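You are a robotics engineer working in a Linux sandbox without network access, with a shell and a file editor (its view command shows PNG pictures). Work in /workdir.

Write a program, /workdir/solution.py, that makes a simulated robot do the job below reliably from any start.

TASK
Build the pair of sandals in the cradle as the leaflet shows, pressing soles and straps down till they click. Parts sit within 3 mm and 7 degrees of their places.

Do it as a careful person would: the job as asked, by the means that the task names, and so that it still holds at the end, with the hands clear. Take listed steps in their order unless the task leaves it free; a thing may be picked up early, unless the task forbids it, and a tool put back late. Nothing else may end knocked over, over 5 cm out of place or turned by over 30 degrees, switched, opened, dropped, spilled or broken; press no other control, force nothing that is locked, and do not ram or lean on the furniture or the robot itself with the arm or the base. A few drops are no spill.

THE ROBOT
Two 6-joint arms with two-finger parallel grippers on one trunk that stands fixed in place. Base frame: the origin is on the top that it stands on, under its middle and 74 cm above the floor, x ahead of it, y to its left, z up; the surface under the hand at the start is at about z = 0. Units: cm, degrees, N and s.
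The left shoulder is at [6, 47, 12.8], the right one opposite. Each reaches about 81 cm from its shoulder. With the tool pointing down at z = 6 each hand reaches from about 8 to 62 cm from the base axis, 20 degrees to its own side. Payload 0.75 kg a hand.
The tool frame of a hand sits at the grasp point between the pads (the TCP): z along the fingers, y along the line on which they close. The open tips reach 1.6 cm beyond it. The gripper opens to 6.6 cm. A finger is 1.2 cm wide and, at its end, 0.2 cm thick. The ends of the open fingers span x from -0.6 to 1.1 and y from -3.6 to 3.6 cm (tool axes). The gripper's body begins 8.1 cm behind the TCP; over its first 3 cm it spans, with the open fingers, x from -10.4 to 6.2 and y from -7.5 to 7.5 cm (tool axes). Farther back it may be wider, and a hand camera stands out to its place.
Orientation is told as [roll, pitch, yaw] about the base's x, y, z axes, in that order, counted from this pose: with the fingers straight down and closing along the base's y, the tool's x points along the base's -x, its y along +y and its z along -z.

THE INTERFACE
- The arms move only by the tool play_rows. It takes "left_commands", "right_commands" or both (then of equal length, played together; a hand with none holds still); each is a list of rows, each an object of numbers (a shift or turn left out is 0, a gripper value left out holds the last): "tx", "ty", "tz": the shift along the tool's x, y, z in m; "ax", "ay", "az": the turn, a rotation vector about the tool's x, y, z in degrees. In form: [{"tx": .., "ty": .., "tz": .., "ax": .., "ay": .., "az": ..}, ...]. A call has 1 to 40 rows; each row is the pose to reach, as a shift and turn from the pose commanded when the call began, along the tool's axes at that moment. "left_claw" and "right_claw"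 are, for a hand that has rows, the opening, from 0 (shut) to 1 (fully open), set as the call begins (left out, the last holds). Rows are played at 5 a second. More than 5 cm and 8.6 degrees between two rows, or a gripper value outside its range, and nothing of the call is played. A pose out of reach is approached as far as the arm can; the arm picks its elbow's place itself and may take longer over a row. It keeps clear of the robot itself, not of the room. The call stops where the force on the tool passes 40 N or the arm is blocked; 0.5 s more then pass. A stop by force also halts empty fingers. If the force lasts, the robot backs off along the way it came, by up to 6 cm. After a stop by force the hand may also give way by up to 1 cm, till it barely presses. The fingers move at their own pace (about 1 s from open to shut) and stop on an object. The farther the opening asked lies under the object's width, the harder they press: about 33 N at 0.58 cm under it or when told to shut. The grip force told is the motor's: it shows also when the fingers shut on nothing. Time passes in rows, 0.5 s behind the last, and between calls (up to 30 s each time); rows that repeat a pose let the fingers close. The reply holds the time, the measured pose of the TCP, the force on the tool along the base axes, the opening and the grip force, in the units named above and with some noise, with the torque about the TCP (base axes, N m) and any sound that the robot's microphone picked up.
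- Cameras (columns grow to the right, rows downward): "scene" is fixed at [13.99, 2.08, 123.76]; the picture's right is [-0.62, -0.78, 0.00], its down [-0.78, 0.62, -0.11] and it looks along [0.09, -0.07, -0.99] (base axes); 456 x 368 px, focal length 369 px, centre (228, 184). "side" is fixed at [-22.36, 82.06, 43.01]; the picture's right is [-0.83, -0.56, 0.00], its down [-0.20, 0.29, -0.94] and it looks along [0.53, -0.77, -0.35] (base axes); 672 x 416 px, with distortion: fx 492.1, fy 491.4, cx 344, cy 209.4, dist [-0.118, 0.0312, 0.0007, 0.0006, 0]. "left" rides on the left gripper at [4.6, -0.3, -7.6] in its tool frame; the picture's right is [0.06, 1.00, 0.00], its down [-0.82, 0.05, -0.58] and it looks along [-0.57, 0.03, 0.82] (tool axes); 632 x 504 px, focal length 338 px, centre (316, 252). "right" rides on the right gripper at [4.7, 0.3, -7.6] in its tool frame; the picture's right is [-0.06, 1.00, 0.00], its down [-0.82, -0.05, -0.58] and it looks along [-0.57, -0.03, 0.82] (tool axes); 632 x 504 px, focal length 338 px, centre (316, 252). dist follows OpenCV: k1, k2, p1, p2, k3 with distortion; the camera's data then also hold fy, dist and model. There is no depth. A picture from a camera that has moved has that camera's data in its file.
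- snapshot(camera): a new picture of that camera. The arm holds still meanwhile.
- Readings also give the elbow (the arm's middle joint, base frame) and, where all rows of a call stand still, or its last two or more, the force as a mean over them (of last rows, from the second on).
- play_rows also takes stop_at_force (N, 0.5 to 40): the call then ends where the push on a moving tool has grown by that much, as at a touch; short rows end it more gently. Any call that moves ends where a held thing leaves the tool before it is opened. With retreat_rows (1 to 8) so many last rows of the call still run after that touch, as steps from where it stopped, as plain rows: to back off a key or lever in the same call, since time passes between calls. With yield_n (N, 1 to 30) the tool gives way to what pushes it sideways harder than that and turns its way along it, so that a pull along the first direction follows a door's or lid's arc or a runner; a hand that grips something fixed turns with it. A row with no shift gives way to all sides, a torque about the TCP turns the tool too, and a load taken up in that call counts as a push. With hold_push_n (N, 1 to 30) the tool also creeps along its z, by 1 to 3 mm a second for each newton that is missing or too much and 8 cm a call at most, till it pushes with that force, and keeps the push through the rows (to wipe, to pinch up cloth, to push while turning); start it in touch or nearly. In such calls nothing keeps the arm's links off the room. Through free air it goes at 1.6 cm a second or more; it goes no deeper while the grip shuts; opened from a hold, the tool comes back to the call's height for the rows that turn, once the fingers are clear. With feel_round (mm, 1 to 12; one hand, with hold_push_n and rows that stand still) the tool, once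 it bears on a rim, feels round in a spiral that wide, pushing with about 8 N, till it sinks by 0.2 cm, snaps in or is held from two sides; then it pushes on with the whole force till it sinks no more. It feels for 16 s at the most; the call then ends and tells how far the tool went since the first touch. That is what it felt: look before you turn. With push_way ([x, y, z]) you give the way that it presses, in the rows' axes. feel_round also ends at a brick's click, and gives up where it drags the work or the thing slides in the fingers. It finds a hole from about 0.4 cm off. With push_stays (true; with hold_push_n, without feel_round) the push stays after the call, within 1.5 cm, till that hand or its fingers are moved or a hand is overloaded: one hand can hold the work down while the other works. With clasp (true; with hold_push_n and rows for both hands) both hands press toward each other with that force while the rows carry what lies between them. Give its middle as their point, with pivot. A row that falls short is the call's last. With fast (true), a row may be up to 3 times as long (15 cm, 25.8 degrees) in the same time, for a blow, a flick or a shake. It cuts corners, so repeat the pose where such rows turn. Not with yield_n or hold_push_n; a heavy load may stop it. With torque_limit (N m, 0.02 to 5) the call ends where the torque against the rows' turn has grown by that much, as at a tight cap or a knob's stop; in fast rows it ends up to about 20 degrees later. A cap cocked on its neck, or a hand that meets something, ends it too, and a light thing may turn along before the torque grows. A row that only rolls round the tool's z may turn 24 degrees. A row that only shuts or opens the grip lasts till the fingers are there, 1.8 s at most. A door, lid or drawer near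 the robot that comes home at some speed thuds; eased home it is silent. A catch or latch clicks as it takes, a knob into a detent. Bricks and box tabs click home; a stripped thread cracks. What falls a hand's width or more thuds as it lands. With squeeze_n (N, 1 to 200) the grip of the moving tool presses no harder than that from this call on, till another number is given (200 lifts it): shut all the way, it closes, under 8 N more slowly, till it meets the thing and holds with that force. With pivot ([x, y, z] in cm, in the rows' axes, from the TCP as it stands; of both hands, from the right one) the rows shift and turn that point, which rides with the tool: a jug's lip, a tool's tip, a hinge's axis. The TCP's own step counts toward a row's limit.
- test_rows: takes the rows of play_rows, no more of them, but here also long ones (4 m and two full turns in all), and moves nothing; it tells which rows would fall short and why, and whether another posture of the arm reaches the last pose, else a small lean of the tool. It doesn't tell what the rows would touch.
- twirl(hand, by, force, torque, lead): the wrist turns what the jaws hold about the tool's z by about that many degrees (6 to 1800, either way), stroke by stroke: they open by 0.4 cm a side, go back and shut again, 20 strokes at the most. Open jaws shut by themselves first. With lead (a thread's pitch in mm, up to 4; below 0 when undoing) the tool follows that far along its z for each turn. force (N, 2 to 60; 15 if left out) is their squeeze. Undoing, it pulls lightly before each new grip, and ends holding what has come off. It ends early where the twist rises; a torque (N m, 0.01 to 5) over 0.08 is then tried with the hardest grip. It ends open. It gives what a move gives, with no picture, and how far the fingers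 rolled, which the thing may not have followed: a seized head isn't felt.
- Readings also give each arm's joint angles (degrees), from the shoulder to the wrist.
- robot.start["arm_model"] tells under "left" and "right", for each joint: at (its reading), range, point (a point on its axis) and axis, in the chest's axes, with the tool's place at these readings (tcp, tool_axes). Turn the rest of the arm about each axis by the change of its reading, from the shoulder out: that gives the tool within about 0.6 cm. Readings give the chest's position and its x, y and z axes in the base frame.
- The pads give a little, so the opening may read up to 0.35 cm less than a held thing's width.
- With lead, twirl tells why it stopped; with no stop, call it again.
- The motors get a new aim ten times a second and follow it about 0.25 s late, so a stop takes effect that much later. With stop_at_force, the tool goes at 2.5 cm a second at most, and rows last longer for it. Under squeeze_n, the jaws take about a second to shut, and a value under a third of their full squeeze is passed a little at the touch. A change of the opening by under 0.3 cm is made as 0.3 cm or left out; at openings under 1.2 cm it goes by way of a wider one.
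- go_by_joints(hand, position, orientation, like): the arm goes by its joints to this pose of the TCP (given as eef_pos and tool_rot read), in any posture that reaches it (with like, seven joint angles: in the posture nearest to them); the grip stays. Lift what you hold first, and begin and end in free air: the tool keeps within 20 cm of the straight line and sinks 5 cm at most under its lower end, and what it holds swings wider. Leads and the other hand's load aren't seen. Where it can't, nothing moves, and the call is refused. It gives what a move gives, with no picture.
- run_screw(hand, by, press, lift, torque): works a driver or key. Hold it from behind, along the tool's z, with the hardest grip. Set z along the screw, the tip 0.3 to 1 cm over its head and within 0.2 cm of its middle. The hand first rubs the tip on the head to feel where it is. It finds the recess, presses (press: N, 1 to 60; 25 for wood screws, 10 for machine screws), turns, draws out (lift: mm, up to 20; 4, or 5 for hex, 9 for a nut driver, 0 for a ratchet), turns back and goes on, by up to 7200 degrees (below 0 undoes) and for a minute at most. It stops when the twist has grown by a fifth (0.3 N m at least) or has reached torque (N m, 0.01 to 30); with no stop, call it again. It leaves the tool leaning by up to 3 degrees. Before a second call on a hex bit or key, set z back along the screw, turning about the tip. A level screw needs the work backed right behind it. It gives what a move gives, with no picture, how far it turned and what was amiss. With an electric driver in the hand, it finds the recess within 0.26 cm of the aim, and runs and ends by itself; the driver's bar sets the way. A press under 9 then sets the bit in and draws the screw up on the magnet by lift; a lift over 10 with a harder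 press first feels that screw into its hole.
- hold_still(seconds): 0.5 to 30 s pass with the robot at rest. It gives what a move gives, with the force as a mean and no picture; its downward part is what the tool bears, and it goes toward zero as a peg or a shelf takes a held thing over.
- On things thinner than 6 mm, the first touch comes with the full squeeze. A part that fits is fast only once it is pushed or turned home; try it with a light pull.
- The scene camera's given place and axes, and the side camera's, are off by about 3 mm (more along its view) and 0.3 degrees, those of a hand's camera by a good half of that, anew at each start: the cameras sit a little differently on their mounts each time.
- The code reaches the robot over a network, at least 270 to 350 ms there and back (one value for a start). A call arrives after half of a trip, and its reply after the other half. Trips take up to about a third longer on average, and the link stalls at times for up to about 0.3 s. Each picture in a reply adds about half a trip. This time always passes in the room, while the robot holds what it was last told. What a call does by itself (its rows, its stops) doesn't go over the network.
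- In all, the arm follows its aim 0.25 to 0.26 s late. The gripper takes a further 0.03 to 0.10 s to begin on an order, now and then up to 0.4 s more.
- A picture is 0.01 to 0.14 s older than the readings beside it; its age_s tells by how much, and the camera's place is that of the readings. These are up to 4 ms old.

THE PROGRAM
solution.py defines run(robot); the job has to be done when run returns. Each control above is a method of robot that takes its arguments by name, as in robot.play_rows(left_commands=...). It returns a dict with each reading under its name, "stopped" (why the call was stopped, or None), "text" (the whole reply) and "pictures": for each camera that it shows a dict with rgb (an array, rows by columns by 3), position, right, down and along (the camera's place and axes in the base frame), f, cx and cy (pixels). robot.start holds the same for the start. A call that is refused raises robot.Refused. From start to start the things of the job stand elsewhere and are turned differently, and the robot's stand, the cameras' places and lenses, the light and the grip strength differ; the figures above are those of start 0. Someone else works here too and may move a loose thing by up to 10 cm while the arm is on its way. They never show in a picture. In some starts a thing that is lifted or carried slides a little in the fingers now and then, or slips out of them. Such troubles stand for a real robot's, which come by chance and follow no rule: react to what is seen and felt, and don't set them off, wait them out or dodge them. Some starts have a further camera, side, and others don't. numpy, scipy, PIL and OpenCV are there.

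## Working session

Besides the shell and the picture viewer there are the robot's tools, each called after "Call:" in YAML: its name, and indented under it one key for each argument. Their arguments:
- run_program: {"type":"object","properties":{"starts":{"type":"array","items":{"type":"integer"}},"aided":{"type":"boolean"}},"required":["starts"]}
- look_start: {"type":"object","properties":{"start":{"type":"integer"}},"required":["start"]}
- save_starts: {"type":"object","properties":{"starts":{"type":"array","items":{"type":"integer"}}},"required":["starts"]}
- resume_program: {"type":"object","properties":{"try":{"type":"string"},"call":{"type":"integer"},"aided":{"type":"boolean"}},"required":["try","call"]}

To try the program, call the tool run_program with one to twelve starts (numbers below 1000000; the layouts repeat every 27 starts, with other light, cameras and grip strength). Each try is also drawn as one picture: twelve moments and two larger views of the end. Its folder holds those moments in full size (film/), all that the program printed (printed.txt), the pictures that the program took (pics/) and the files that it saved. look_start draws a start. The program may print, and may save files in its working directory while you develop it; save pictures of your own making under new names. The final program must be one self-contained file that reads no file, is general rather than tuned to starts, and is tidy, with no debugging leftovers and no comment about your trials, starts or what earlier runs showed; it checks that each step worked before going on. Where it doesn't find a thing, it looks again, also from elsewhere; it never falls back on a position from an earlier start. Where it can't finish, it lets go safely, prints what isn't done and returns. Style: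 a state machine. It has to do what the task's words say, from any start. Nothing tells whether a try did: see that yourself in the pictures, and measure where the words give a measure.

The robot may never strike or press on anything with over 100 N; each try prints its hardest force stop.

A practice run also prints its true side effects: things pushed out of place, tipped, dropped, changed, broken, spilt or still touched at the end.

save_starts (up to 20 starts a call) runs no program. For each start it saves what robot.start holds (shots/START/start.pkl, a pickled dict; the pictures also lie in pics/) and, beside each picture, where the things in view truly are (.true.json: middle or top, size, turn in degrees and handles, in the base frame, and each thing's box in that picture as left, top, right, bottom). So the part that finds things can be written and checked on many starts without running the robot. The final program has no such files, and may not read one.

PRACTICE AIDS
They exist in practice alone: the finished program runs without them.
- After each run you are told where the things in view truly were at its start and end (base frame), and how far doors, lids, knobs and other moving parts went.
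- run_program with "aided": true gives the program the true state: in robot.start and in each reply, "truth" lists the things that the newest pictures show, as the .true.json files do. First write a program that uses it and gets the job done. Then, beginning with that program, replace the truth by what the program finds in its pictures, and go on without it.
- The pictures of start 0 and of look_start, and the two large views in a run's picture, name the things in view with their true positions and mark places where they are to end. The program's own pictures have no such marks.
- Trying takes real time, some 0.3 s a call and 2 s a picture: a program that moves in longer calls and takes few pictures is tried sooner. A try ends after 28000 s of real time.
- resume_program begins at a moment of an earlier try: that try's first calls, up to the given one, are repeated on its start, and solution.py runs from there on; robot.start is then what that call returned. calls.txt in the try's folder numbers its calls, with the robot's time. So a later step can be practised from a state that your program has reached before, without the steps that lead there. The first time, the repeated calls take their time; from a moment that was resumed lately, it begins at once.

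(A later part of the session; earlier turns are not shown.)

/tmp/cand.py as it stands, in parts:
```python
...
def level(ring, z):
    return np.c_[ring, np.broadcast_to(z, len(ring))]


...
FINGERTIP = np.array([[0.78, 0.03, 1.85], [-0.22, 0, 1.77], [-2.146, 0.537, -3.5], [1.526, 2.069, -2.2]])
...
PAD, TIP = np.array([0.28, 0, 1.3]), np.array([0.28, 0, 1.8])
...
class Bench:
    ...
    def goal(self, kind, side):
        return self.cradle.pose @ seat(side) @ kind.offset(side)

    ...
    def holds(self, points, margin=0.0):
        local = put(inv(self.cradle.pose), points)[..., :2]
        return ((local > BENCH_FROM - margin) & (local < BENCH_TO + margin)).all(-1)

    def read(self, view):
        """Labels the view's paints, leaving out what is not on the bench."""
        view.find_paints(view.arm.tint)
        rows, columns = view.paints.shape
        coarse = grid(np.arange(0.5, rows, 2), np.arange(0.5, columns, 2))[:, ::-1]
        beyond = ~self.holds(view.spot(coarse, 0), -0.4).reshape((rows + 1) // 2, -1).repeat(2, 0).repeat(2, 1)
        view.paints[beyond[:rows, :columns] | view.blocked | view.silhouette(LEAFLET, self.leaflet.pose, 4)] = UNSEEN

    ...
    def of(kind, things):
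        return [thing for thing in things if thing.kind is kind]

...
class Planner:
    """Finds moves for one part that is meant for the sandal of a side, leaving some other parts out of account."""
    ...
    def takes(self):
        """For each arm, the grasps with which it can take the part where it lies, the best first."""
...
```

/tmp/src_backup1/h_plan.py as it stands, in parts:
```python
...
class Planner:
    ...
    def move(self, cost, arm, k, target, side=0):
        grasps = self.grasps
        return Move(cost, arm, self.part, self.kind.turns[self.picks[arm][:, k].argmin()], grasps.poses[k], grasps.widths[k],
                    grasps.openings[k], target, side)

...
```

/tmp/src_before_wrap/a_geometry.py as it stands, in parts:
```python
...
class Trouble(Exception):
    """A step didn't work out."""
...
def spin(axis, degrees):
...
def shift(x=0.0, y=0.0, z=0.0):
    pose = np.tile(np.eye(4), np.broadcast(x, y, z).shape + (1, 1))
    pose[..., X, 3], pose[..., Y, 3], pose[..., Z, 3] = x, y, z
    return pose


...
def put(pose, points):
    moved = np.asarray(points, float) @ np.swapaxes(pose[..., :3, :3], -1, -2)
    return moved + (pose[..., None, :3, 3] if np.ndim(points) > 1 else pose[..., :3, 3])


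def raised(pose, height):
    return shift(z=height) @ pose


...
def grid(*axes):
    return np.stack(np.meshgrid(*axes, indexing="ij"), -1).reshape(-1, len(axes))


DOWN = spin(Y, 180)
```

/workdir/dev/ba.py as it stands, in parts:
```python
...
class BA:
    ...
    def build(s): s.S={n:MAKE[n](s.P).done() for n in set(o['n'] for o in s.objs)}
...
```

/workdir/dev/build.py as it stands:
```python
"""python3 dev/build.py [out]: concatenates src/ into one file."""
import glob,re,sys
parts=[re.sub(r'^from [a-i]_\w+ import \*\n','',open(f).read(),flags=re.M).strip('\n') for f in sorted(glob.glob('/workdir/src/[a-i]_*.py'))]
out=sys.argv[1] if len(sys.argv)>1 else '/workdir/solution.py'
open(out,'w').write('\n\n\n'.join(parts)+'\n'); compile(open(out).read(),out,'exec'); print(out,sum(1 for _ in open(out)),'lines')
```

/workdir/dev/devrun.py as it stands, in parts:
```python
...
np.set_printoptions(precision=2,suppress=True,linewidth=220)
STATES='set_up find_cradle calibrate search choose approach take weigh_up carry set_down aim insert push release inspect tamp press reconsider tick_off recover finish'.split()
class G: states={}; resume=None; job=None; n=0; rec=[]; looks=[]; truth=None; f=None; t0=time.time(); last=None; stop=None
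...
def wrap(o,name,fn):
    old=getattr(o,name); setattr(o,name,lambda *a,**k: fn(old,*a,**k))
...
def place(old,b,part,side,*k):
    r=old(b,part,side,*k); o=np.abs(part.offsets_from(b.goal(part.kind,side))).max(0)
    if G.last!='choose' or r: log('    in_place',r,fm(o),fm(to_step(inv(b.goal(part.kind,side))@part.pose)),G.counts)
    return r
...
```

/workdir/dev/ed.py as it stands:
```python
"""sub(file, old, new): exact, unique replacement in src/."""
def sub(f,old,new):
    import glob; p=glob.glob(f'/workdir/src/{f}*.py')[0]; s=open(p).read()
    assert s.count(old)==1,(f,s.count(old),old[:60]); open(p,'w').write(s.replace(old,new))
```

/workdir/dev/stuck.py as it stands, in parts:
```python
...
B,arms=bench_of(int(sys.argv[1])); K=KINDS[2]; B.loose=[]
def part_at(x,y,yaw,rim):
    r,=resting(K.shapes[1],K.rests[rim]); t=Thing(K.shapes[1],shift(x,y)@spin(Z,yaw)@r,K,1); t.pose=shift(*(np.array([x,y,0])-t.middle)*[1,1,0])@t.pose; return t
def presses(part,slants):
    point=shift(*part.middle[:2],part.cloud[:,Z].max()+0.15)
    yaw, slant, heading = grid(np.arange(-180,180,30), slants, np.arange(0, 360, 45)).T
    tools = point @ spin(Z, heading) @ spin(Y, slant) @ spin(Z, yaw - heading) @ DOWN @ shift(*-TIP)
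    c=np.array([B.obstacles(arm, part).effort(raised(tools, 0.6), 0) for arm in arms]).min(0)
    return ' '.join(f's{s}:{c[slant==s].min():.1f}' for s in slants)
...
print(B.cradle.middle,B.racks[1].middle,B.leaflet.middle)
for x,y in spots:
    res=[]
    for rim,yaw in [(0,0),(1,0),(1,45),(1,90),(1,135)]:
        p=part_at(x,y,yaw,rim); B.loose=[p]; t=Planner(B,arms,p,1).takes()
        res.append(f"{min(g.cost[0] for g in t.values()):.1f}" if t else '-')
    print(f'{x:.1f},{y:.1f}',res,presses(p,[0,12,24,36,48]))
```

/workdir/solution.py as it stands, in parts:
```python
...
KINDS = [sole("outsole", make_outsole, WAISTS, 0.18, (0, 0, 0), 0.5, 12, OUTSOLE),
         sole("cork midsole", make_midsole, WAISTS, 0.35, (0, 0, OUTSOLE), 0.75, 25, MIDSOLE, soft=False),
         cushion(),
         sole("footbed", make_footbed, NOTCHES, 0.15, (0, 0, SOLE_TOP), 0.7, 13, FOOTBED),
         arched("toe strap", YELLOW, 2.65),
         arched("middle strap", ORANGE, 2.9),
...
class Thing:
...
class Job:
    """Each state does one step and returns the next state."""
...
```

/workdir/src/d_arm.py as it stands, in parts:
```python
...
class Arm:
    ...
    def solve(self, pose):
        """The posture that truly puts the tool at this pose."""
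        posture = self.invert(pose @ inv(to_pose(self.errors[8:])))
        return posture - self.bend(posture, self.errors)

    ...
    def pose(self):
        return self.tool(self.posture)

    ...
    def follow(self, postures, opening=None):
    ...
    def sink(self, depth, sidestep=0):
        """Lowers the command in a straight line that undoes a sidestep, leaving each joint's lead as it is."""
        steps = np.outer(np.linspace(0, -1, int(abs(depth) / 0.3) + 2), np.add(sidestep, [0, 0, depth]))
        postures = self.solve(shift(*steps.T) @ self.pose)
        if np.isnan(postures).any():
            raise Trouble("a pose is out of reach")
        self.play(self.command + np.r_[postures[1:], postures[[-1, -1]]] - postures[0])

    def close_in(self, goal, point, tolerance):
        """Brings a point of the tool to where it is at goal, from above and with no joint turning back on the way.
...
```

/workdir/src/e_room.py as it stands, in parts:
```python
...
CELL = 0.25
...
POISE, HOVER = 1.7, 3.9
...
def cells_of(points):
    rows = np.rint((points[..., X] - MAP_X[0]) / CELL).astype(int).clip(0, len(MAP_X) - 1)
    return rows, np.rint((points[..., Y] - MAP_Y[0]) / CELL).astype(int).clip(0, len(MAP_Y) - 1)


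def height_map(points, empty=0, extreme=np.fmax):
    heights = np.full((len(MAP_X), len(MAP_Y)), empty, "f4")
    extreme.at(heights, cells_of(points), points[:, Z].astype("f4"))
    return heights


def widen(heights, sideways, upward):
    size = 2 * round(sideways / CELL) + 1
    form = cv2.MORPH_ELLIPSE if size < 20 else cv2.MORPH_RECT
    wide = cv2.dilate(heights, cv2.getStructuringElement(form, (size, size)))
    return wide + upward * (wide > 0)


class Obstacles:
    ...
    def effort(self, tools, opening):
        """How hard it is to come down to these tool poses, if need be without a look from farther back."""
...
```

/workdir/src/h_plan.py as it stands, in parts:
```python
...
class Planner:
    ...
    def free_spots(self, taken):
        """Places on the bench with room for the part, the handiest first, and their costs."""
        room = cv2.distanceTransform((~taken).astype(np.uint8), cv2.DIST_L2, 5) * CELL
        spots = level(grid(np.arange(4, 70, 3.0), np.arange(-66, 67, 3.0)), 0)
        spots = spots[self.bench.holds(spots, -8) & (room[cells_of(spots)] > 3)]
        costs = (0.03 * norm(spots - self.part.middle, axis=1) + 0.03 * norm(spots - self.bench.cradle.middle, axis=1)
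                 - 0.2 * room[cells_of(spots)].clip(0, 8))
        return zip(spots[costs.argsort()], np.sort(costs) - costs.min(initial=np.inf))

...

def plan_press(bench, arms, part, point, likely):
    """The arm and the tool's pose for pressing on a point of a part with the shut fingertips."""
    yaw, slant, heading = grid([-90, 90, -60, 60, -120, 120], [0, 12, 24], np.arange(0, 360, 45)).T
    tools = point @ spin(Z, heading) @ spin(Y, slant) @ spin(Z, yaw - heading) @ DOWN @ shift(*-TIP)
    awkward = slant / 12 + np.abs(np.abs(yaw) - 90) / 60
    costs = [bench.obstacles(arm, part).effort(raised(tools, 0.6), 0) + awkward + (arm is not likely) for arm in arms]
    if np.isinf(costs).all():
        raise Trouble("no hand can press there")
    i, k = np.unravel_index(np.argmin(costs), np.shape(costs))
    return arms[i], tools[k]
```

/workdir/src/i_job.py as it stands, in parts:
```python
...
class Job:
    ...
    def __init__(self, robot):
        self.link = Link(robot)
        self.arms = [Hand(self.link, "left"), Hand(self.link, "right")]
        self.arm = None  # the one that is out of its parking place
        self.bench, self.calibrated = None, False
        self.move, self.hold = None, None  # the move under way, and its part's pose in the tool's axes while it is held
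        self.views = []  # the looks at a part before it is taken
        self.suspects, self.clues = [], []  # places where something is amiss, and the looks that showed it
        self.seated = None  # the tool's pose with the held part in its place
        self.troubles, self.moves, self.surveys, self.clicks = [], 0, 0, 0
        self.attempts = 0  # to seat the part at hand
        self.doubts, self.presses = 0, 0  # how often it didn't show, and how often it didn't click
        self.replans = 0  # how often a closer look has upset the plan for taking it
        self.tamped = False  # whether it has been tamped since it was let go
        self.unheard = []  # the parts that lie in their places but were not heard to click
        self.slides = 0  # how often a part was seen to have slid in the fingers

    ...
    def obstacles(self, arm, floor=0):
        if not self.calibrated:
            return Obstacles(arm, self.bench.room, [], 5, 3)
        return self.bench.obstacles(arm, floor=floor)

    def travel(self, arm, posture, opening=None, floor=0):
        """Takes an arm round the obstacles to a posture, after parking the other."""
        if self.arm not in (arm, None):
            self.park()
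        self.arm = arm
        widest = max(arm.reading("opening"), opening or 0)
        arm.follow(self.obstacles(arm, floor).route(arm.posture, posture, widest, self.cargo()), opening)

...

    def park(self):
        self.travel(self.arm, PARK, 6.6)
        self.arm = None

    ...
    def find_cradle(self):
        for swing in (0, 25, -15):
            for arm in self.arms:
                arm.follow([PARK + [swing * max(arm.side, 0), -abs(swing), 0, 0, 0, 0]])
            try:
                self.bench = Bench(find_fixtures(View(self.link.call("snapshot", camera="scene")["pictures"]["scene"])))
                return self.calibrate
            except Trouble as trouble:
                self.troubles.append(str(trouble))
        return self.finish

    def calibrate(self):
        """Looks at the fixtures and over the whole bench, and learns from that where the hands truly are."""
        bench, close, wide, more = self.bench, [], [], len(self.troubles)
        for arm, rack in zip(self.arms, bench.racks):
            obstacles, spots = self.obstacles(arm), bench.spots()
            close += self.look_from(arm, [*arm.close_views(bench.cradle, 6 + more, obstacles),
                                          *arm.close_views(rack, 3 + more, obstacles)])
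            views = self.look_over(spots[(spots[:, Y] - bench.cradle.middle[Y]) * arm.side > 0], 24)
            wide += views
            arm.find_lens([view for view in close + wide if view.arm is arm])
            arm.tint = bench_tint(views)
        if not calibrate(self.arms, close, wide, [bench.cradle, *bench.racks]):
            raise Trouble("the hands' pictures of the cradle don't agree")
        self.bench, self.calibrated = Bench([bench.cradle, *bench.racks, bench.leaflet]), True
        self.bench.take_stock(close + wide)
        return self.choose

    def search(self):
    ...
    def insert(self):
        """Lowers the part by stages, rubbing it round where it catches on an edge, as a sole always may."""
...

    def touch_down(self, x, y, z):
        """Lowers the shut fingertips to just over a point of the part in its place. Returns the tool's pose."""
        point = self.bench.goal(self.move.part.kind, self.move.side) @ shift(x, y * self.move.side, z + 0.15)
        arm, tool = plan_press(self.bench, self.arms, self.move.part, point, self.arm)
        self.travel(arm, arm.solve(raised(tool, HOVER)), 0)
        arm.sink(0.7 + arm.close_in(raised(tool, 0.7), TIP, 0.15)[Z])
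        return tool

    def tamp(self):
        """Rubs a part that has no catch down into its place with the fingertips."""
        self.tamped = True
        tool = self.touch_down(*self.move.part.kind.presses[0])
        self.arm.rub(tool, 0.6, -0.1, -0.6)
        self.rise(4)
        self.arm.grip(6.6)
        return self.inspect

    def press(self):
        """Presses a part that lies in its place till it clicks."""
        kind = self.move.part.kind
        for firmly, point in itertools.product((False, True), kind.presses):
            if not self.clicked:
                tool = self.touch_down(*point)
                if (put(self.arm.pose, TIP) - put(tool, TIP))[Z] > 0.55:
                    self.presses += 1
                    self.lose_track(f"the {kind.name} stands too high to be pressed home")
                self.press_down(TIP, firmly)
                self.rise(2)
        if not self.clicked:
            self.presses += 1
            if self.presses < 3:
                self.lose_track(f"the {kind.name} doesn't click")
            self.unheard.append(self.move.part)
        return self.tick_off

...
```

```bash
cd /workdir; python3 - <<'EOF'
import sys; sys.path.insert(0,'dev')
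from ed import sub
sub('e_room', '''def widen(heights, sideways, upward):''', '''def room_beside(taken):
    """For each cell, how far it is from the nearest one that is taken."""
    return cv2.distanceTransform((~taken).astype(np.uint8), cv2.DIST_L2, 5) * CELL


def widen(heights, sideways, upward):''')
sub('h_', '''        room = cv2.distanceTransform((~taken).astype(np.uint8), cv2.DIST_L2, 5) * CELL
        spots = level(grid(np.arange(4, 70, 3.0), np.arange(-66, 67, 3.0)), 0)''', '''        room, spots = room_beside(taken), level(grid(np.arange(4, 70, 3.0), np.arange(-66, 67, 3.0)), 0)''')
sub('h_', '''def plan_press(bench, arms, part, point, likely):
    """The arm and the tool's pose for pressing on a point of a part with the shut fingertips."""
    yaw, slant, heading = grid([-90, 90, -60, 60, -120, 120], [0, 12, 24], np.arange(0, 360, 45)).T
    tools = point @ spin(Z, heading) @ spin(Y, slant) @ spin(Z, yaw - heading) @ DOWN @ shift(*-TIP)
    awkward = slant / 12 + np.abs(np.abs(yaw) - 90) / 60
    costs = [bench.obstacles(arm, part).effort(raised(tools, 0.6), 0) + awkward + (arm is not likely) for arm in arms]
    if np.isinf(costs).all():
        raise Trouble("no hand can press there")
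    i, k = np.unravel_index(np.argmin(costs), np.shape(costs))
    return arms[i], tools[k]''', '''def easiest(arms, tools, costs):
    if np.isinf(costs).all():
        raise Trouble("no hand can press there")
    i, k = np.unravel_index(np.argmin(costs), np.shape(costs))
    return arms[i], tools[k]


def plan_press(bench, arms, part, point, likely):
    """The arm and the tool's pose for pressing on a point of a part with the shut fingertips."""
    yaw, slant, heading = grid([-90, 90, -60, 60, -120, 120], [0, 12, 24], np.arange(0, 360, 45)).T
    tools = point @ spin(Z, heading) @ spin(Y, slant) @ spin(Z, yaw - heading) @ DOWN @ shift(*-TIP)
    awkward = slant / 12 + np.abs(np.abs(yaw) - 90) / 60
    costs = [bench.obstacles(arm, part).effort(raised(tools, 0.6), 0) + awkward + (arm is not likely) for arm in arms]
    return easiest(arms, tools, costs)


def plan_drag(bench, arms, part):
    """The arm and the tool's pose with the shut fingertips just over a part, and the way to where it has more room."""
    others = np.concatenate([thing.cloud for thing in bench.things if thing is not part])
    ways = put(spin(Z, np.arange(0, 360, 15)), [3.5, 0, 0])
    room = room_beside(np.maximum(bench.room, height_map(others)) > 0)[cells_of(part.middle + ways)]
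    way = ways[np.argmax(room * bench.holds(part.middle + ways, -3))]
    cloud = put(part.grounded, part.shape.cloud)
    top = cloud[cloud[:, Z] > cloud[:, Z].max() - 0.1]
    point = top[norm(top - top.mean(0), axis=1).argmin()] + [0, 0, 0.15]
    yaw, slant, heading = grid(np.arange(0, 360, 45), [0, 18, 36, 48], np.arange(0, 360, 30)).T
    turns = spin(Z, heading) @ spin(Y, slant) @ spin(Z, yaw) @ DOWN
    corners = put(turns, FINGERTIP[:2])
    tools = shift(*(point - corners[np.arange(len(turns)), corners[..., Z].argmin(1)]).T) @ turns
    ends = np.array([tools, shift(*way) @ tools])
    costs = [bench.obstacles(arm, part).effort(ends, 0).max(0) + slant / 40 for arm in arms]
    return *easiest(arms, tools, costs), way''')
sub('i_', '''        self.troubles, self.moves, self.surveys, self.clicks = [], 0, 0, 0''',
 '''        self.troubles, self.moves, self.surveys, self.drags, self.clicks = [], 0, 0, 0, 0''')
sub('i_', '''            return self.finish
        for part in parts:
            bench.loose.remove(part)
        return self.search
''', '''            return self.finish
        if parts and self.drags < 2 * self.surveys:
            return self.drag
        for part in parts:
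            bench.loose.remove(part)
        return self.search

    def drag(self):
        """Draws a part that no hand can take out to where it has more room, with the shut fingertips on its top."""
        self.drags += 1
        parts = self.bench.of(self.bench.due, self.bench.loose)
        part = parts[self.drags % len(parts)]
        arm, tool, way = plan_drag(self.bench, self.arms, part)
        self.touch_down(arm, tool)
        arm.follow(arm.solve(shift(*np.outer(way, np.linspace(0, 1, 12))) @ raised(tool, -0.55)))
        self.bench.loose.remove(part)
        self.suspects.append(part.middle + way)
        return self.search
''')
sub('i_', '''    def park(self):''', '''    def touch_down(self, arm, tool):
        """Lowers the hand, with its fingers shut, to a pose."""
        sidestep = arm.sidestep(tool)
        self.travel(arm, arm.solve(shift(*sidestep) @ raised(tool, HOVER)), 0)
        arm.sink(0.7 + arm.close_in(shift(*sidestep) @ raised(tool, 0.7), TIP, 0.15)[Z], sidestep)

    def park(self):''')
sub('i_', '''    def touch_down(self, x, y, z):
        """Lowers the shut fingertips to just over a point of the part in its place. Returns the tool's pose."""
        point = self.bench.goal(self.move.part.kind, self.move.side) @ shift(x, y * self.move.side, z + 0.15)
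        arm, tool = plan_press(self.bench, self.arms, self.move.part, point, self.arm)
        self.travel(arm, arm.solve(raised(tool, HOVER)), 0)
        arm.sink(0.7 + arm.close_in(raised(tool, 0.7), TIP, 0.15)[Z])
        return tool''', '''    def point_at(self, x, y, z):
        """Lowers the shut fingertips to just over a point of the part in its place. Returns the tool's pose."""
        point = self.bench.goal(self.move.part.kind, self.move.side) @ shift(x, y * self.move.side, z + 0.15)
        arm, tool = plan_press(self.bench, self.arms, self.move.part, point, self.arm)
        self.touch_down(arm, tool)
        return tool''')
sub('i_', 'tool = self.touch_down(*self.move.part.kind.presses[0])', 'tool = self.point_at(*self.move.part.kind.presses[0])')
sub('i_', 'tool = self.touch_down(*point)', 'tool = self.point_at(*point)')
EOF
python3 - <<'EOF'
s=open('/workdir/dev/stuck.py').read()
s=s[:s.index('for x,y in spots')]+'''for x,y in spots:
    res=[]
    for rim,yaw in [(0,0),(1,0),(1,45),(1,90),(1,135)]:
        p=part_at(x,y,yaw,rim); B.loose=[p]; t=Planner(B,arms,p,1).takes()
        if t: res.append(f"{min(g.cost[0] for g in t.values()):.1f}"); continue
        try: a,tool,way=plan_drag(B,arms,p); res.append(f"drag {a.hand[0]} s{np.degrees(np.arccos(-tool[2,2])):.0f} {way[:2]} q{a.solve(tool).round()}")
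        except Trouble: res.append('-')
    print(f'{x:.1f},{y:.1f}',res)
'''
open('/workdir/dev/stuck.py','w').write(s)
EOF
time python3 dev/stuck.py 1 | cut -c1-260; grep -n "^def put" -A8 src/a_geometry.py; grep -n "^def shift" -A8 src/a_geometry.py
```

```text
[31.9 -3.1  0.8] [ 45.3 -31.7   2.1] [62.4 -0.  13.2]
14.4,-39.1 ['4.7', 'drag r s36 [3.  1.7] q[ 39.  -2. 143.   4.  74. -83.]', '2.3', 'drag r s36 [3.  1.7] q[ 39.  -2. 143.   4.  74. -83.]', 'drag r s36 [3.  1.7] q[ 39.  -2. 143.   4.  74. -83.]']
13.7,-54.7 ['-', '-', '-', '-', '-']
16.9,-47.0 ['drag r s36 [3.5 0. ] q[  3.  -1. 144.   0.  72. -87.]', '9.3', 'drag r s36 [3.5 0. ] q[  3.  -3. 144.   0.  74. -87.]', 'drag r s36 [3.5 0. ] q[  3.  -3. 144.   0.  74. -87.]', 'drag r s36 [3.5 0. ] q[  3.  -3. 144.   0.  74. -87.]']
13.7,-39.3 ['-', '-', '3.5', '-', '-']
6.0,-36.1 ['drag r s36 [0.  3.5] q[ 93.  -1. 144.  -0.  72. -87.]', 'drag r s36 [0.  3.5] q[ 93.  -3. 144.   0.  74. -87.]', 'drag r s36 [0.  3.5] q[ 93.  -3. 144.   0.  74. -87.]', '9.3', 'drag r s36 [0.  3.5] q[ 93.  -3. 144.   0.  74. -87.]']
-1.7,-39.3 ['-', '-', '-', '-', '-']
14.1,-55.1 ['-', '-', '-', '-', '-']
17.5,-47.0 ['drag r s36 [3.5 0. ] q[ 16.  -2. 145. -10.  71. -53.]', '2.3', 'drag r s36 [3.5 0. ] q[ 16.  -3. 144. -10.  73. -53.]', 'drag r s36 [3.5 0. ] q[ 16.  -3. 144. -10.  73. -53.]', 'drag r s36 [3.5 0. ] q[ 16.  -3. 144. -10.  73. -53.]']
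14.1,-38.9 ['12.9', 'drag r s36 [3.  1.7] q[ 40.  -2. 143.   4.  74. -82.]', '2.3', 'drag r s36 [3.  1.7] q[ 40.  -2. 143.   4.  74. -82.]', 'drag r s36 [3.  1.7] q[ 40.  -2. 143.   4.  74. -82.]']
6.0,-35.5 ['11.7', 'drag r s36 [0.9 3.4] q[ 77.  -3. 144.   9.  73. -78.]', 'drag r s36 [0.9 3.4] q[ 77.  -3. 144.   9.  73. -78.]', '2.3', 'drag r s36 [0.9 3.4] q[ 77.  -3. 144.   9.  73. -78.]']
-2.1,-38.9 ['drag r s48 [-0.9  3.4] q[111.   8. 141.  14.  77. -78.]', 'drag r s48 [-0.9  3.4] q[111.   6. 141.  14.  78. -77.]', 'drag r s48 [-0.9  3.4] q[111.   6. 141.  14.  78. -77.]', 'drag r s48 [-0.9  3.4] q[111.   6. 141.  14.  78. -77.]', 'drag r s48 
6.4,0.0 ['4.5', '2.3', '8.5', '4.3', '12.3']
0.0,6.4 ['7.5', 'drag l s48 [0.  3.5] q[-119.   12.  131.   87.   39.   55.]', '12.9', '7.9', '12.7']
50.0,-62.4 ['2.3', 'drag r s48 [0.9 3.4] q[  -1.   43.   76.  -42.   89. -139.]', '7.9', '2.3', '8.7']
25.0,-62.4 ['2.3', 'drag r s48 [0.9 3.4] q[  -2.    7.  140.  -46.   67. -120.]', 'drag r s48 [0.9 3.4] q[  -2.    7.  140.  -46.   67. -120.]', '1.5', 'drag r s48 [0.9 3.4] q[  -2.    7.  140.  -46.   67. -120.]']
72.9,-40.0 ['6.1', '4.4', '15.1', 'drag r s48 [-3.4  0.9] q[ 16.  50.  61. -51.  42. 121.]', '14.7']
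72.9,35.0 ['4.3', '3.7', 'drag l s48 [-3.4  0.9] q[ -21.   54.   53.   52.   49. -117.]', 'drag l s48 [-3.4  0.9] q[ -21.   54.   53.   52.   49. -117.]', '10.4']
49.8,-30.0 ['1.3', 'drag r s0 [3.5 0. ] q[21. 30. 83. -1. 65. 22.]', 'drag r s0 [3.5 0. ] q[21. 30. 83. -1. 65. 22.]', '3.3', '7.1']
44.6,-30.0 ['4.3', '4.7', 'drag r s0 [-3.5  0. ] q[24. 22. 97. -1. 60. 25.]', '13.8', '13.5']
51.0,-3.0 ['1.0', '4.1', '3.5', '2.4', '3.4']
53:def put(pose, points):
54-    moved = np.asarray(points, float) @ np.swapaxes(pose[..., :3, :3], -1, -2)
55-    return moved + (pose[..., None, :3, 3] if np.ndim(points) > 1 else pose[..., :3, 3])
56-
57-
58-def raised(pose, height):
59-    return shift(z=height) @ pose
60-
61-
36:def shift(x=0.0, y=0.0, z=0.0):
37-    pose = np.tile(np.eye(4), np.broadcast(x, y, z).shape + (1, 1))
38-    pose[..., X, 3], pose[..., Y, 3], pose[..., Z, 3] = x, y, z
39-    return pose
40-
41-
42-def to_pose(step):
43-    """The pose for six numbers: a shift and a rotation vector."""
44-    pose = shift(*step[:3])
real	0m10.628s
user	0m10.793s
sys	0m0.104s
```

```bash
cd /workdir
sed -i "s/STATES='set_up /STATES='drag set_up /" dev/devrun.py
cat > dev/stub_resume210.py <<'EOF'
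import sys; sys.path.insert(0,'/workdir/dev')
import devrun
from devrun import *
def stocked(old,b,views):
    if not b.built:
        for k,side in ((0,1),(0,-1),(1,1),(1,-1),(2,-1)):
            b.built.append(Thing(KINDS[k].shapes[side],b.goal(KINDS[k],side),KINDS[k],side))
    return old(b,views)
wrap(Bench,'take_stock',stocked)
G.stop=lambda j,name: len(j.troubles)>14 or (j.bench is not None and len(j.bench.built)>5)
def run(robot):
    robot.start['pictures']={h:robot.snapshot(camera=h)['pictures'][h] for h in('left','right')}
    devrun.run(robot)
EOF
cp dev/stub_resume210.py solution.py
```

```text
(no output)
```

Call:
resume_program:
  try: "043_start210"
  call: 471
  aided: true

```text
start 210: the program ran to its end; ended at 1388 s after 236 calls; force stops 0; side effects: none; picture: runs/044_start210/film.png
truly, at the start (base frame, cm): left outsole middle [30.7, 14.7, 0.8], turned 0.0 degrees; heel cushion middle [32.8, 50.7, 0.8], turned -88.0 degrees; right outsole middle [29.5, -18.8, 0.8], turned 173.0 degrees; heel cushion middle [53.3, -45.4, 0.8], turned 10.0 degrees; left cork midsole middle [24.4, 24.2, 0.9], turned -5.0 degrees; left footbed middle [25.1, 35.0, 0.4], turned 12.0 degrees; heel strap middle [43.0, 14.3, 0.9], turned 86.0 degrees; ankle strap middle [60.3, 36.3, 0.8], turned 20.0 degrees; middle strap middle [17.2, 7.9, 0.8], turned -156.0 degrees; toe strap middle [53.4, 34.3, 0.8], turned -156.0 degrees; right cork midsole middle [28.9, -30.2, 0.9], turned -5.0 degrees; right footbed middle [30.8, -40.7, 0.4], turned -2.0 degrees; heel strap middle [33.0, -56.7, 0.9], turned -28.0 degrees; ankle strap middle [36.1, -48.4, 0.8], turned 132.0 degrees; middle strap middle [29.2, -44.3, 1.2], turned -127.0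 degrees; toe strap middle [43.3, -24.6, 0.8], turned 30.0 degrees
truly, at the end (base frame, cm): left outsole middle [32.2, 2.5, 2.0], turned 0.0 degrees; heel cushion middle [25.9, 2.6, 3.4], turned 22.0 degrees; right outsole middle [32.2, -8.5, 2.0], turned 0.0 degrees; heel cushion middle [25.9, -8.6, 3.4], turned -113.0 degrees; left cork midsole middle [32.2, 2.5, 3.0], turned 0.0 degrees; left footbed middle [25.1, 35.0, 0.4], turned 12.0 degrees; heel strap middle [43.0, 14.3, 0.9], turned 86.0 degrees; ankle strap middle [60.3, 36.3, 0.8], turned 20.0 degrees; middle strap middle [17.2, 7.9, 0.8], turned -156.0 degrees; toe strap middle [53.4, 34.3, 0.8], turned -156.0 degrees; right cork midsole middle [32.2, -8.5, 3.0], turned 0.0 degrees; right footbed middle [30.8, -40.7, 0.4], turned -2.0 degrees; heel strap middle [33.0, -56.7, 0.9], turned -28.0 degrees; ankle strap middle [36.1, -48.4, 0.8], turned 132.0 degrees; middle strap middle [29.2, -44.3, 1.2], turned -127.0 degrees; toe strap middle [43.3, -24.6, 0.8], turned 30.0 degrees
Not done: left footbed, right footbed, left toe strap, right toe strap, left middle strap, right middle strap, left ankle strap, right ankle strap, left heel strap, right heel strap.
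Slides in the fingers: 0. Troubles: no hand gets the heel cushion built in; no hand gets the heel cushion built in; no loose heel cushion shows.
calls 234 moves 4 troubles 3 828s
```

```bash
cd /workdir; cut -c1-260 runs/044_start210/log.txt
```

```text
  set_up @0 494s
  find_cradle @4 497s
  calibrate @7 499s
    confirm 97 False moved [0.00 0.00 0.00] 0.0 [364 214] truth d=[-0.13 10.95 0.12] yaw -113.0 tilt 0
    stock 39 views: 11 loose 5 built; heel cushion [13.9 -39.3 1.1] t90; footbed [25.1 34.7 0.2] t0; footbed [30.3 -41.0 0.3] t0; toe strap [53.4 33.9 1.1] t90; toe strap [43.0 -25.0 0.8] t90; middle strap [17.1 7.9 0.7] t90; middle strap [28.7 -44.5 1.2] t90;
  search @97 626s
    confirm 141 False moved [0.00 0.00 0.00] 0.0 [42 26] truth d=[-0.13 10.95 0.12] yaw -113.0 tilt 0
    stock 21 views: 11 loose 5 built; footbed [25.1 34.7 0.2] t0; footbed [30.3 -41.0 0.3] t0; toe strap [53.4 33.9 1.1] t90; toe strap [43.0 -25.0 0.8] t90; middle strap [17.1 7.9 0.7] t90; middle strap [28.7 -44.5 1.2] t90; heel strap [43.0 14.0 0.8] t45; an
  drag @141 680s
    close_in 3 [-0.00 -0.05 -0.05] rot [-0.0 0.1 -0.0]
    sink 148 0.65 went [-0.94 -1.07 -0.72] F [3.1, 4.4, 0.7] 
  search @149 693s
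    confirm 154 False moved [0.00 0.00 0.00] 0.0 [108 102] truth d=[-0.13 10.95 0.12] yaw -113.0 tilt 0
    stock 2 views: 10 loose 5 built; footbed [25.1 34.7 0.2] t0; footbed [30.3 -41.0 0.3] t0; toe strap [53.4 33.9 1.1] t90; toe strap [43.0 -25.0 0.8] t90; middle strap [17.1 7.9 0.7] t90; middle strap [28.7 -44.5 1.2] t90; heel strap [43.0 14.0 0.8] t45; ank
  search @154 700s
    confirm 199 False moved [0.00 0.00 0.00] 0.0 [37 25] truth d=[-0.13 10.95 0.12] yaw -113.0 tilt 0
    stock 21 views: 11 loose 5 built; footbed [25.1 34.7 0.2] t0; footbed [30.3 -41.0 0.3] t0; toe strap [53.4 33.9 1.1] t90; toe strap [43.0 -25.0 0.8] t90; middle strap [17.1 7.9 0.7] t90; middle strap [28.7 -44.5 1.2] t90; heel strap [43.0 14.0 0.8] t45; an
  approach @199 775s
MOVE heel cushion 1 at [16 -39 1] c14.4 right w2.3+1.8 b-16 q [56 -4 145 -10 66 -11] > [80 36 76 -33 65 -85] 
    confirm 202 True moved [-0.03 0.06 -0.02] 1.4 [144 138] truth d=[-0.46 -0.08 -0.09] yaw -57.0 tilt 180
  take @202 790s
    close_in 3 [-0.04 -0.04 -0.01] rot [0.0 0.1 0.2]
    confirm 206 True moved [0.01 0.02 0.08] 2.6 [288 277] truth d=[-0.45 -0.07 -0.01] yaw -57.0 tilt 180
    sink 207 1.58 went [0.02 0.01 -1.64] F [-0.2, 1.0, 3.2] 
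  weigh_up @209 798s
    held 210 [-0.13 -0.03 0.05 -0.03 0.72 -0.41] [105  93] sq -0.000 op 2.14 truth d=[-0.37 -0.02 -0.13] yaw -57.0 tilt 180
  aim @211 802s
    held 212 [0.01 0.01 -0.01 -0.02 0.07 -0.25] [103  80] sq 0.000 op 2.14 truth d=[-0.24 -0.05 -0.16] yaw 23.0 tilt 179
    register 212 [0.03 0.04 -0.05 0.10 -0.11 -0.15 -0.04 -0.05 0.14 -0.04 0.02 0.12] [609 548]
    close_in 3 [-0.03 -0.01 -0.18] rot [-0.3 -0.4 -0.2]
    held 216 [-0.00 -0.00 0.00 -0.00 0.31 -0.07] [103  78] sq 0.000 op 2.14 truth d=[-0.16 -0.09 -0.16] yaw 22.0 tilt 180
    register 216 [0.03 0.04 -0.06 -0.03 -0.07 -0.24 -0.03 -0.06 0.27 -0.03 0.02 0.11] [403 372]
    close_in 12 [0.04 0.11 -0.05] rot [-0.2 0.0 0.2]
    held 229 [-0.00 -0.00 0.00 -0.01 0.29 -0.08] [105  81] sq 0.000 op 2.14 truth d=[-0.19 -0.08 -0.04] yaw 23.0 tilt 179
    register 229 [0.02 0.04 -0.03 -0.03 -0.09 -0.26 -0.03 -0.05 0.29 -0.03 0.03 0.11] [394 356]
  insert @229 821s
    sink 230 0.61 went [0.03 0.01 -0.49] F [-1.9, -0.9, 4.7] proud 0.67
    sink 231 0.45 went [-0.04 0.07 -0.57] F [0.0, 2.3, 2.2] proud 0.10
  inspect @233 827s
    register 234 [0.02 0.02 -0.03 0.01 -0.11 -0.14 -0.01 -0.05 0.16 -0.04 0.02 0.10] [546 496]
    confirm 234 True moved [-0.01 0.05 0.00] 0.0 [144 144] truth d=[-0.14 -0.20 0.02] yaw 22.0 tilt 180
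    in_place True [0.01 0.05 0.00] [-0.01 0.05 0.00 0.00 0.00 -0.01] [144 144]
DONE heel cushion 1 @ 234
```

```bash
cd /workdir; cat > dev/stub_drag.py <<'EOF'
import sys,os,re; sys.path.insert(0,'/workdir/dev')
import devrun
from devrun import *
K=int(re.findall(r'start(\d+)',os.getcwd())[-1])%8
def barred(old,bench,arms,part,*a):
    if part.kind is KINDS[K] and not G.job.drags: return None
    return old(bench,arms,part,*a)
wrap(i_job,'next_move',barred)
G.stop=lambda j,name: len(j.troubles)>14 or (j.bench is not None and len(j.bench.built)>=2*K+2)
EOF
cp dev/stub_drag.py solution.py
```

```text
(no output)
```

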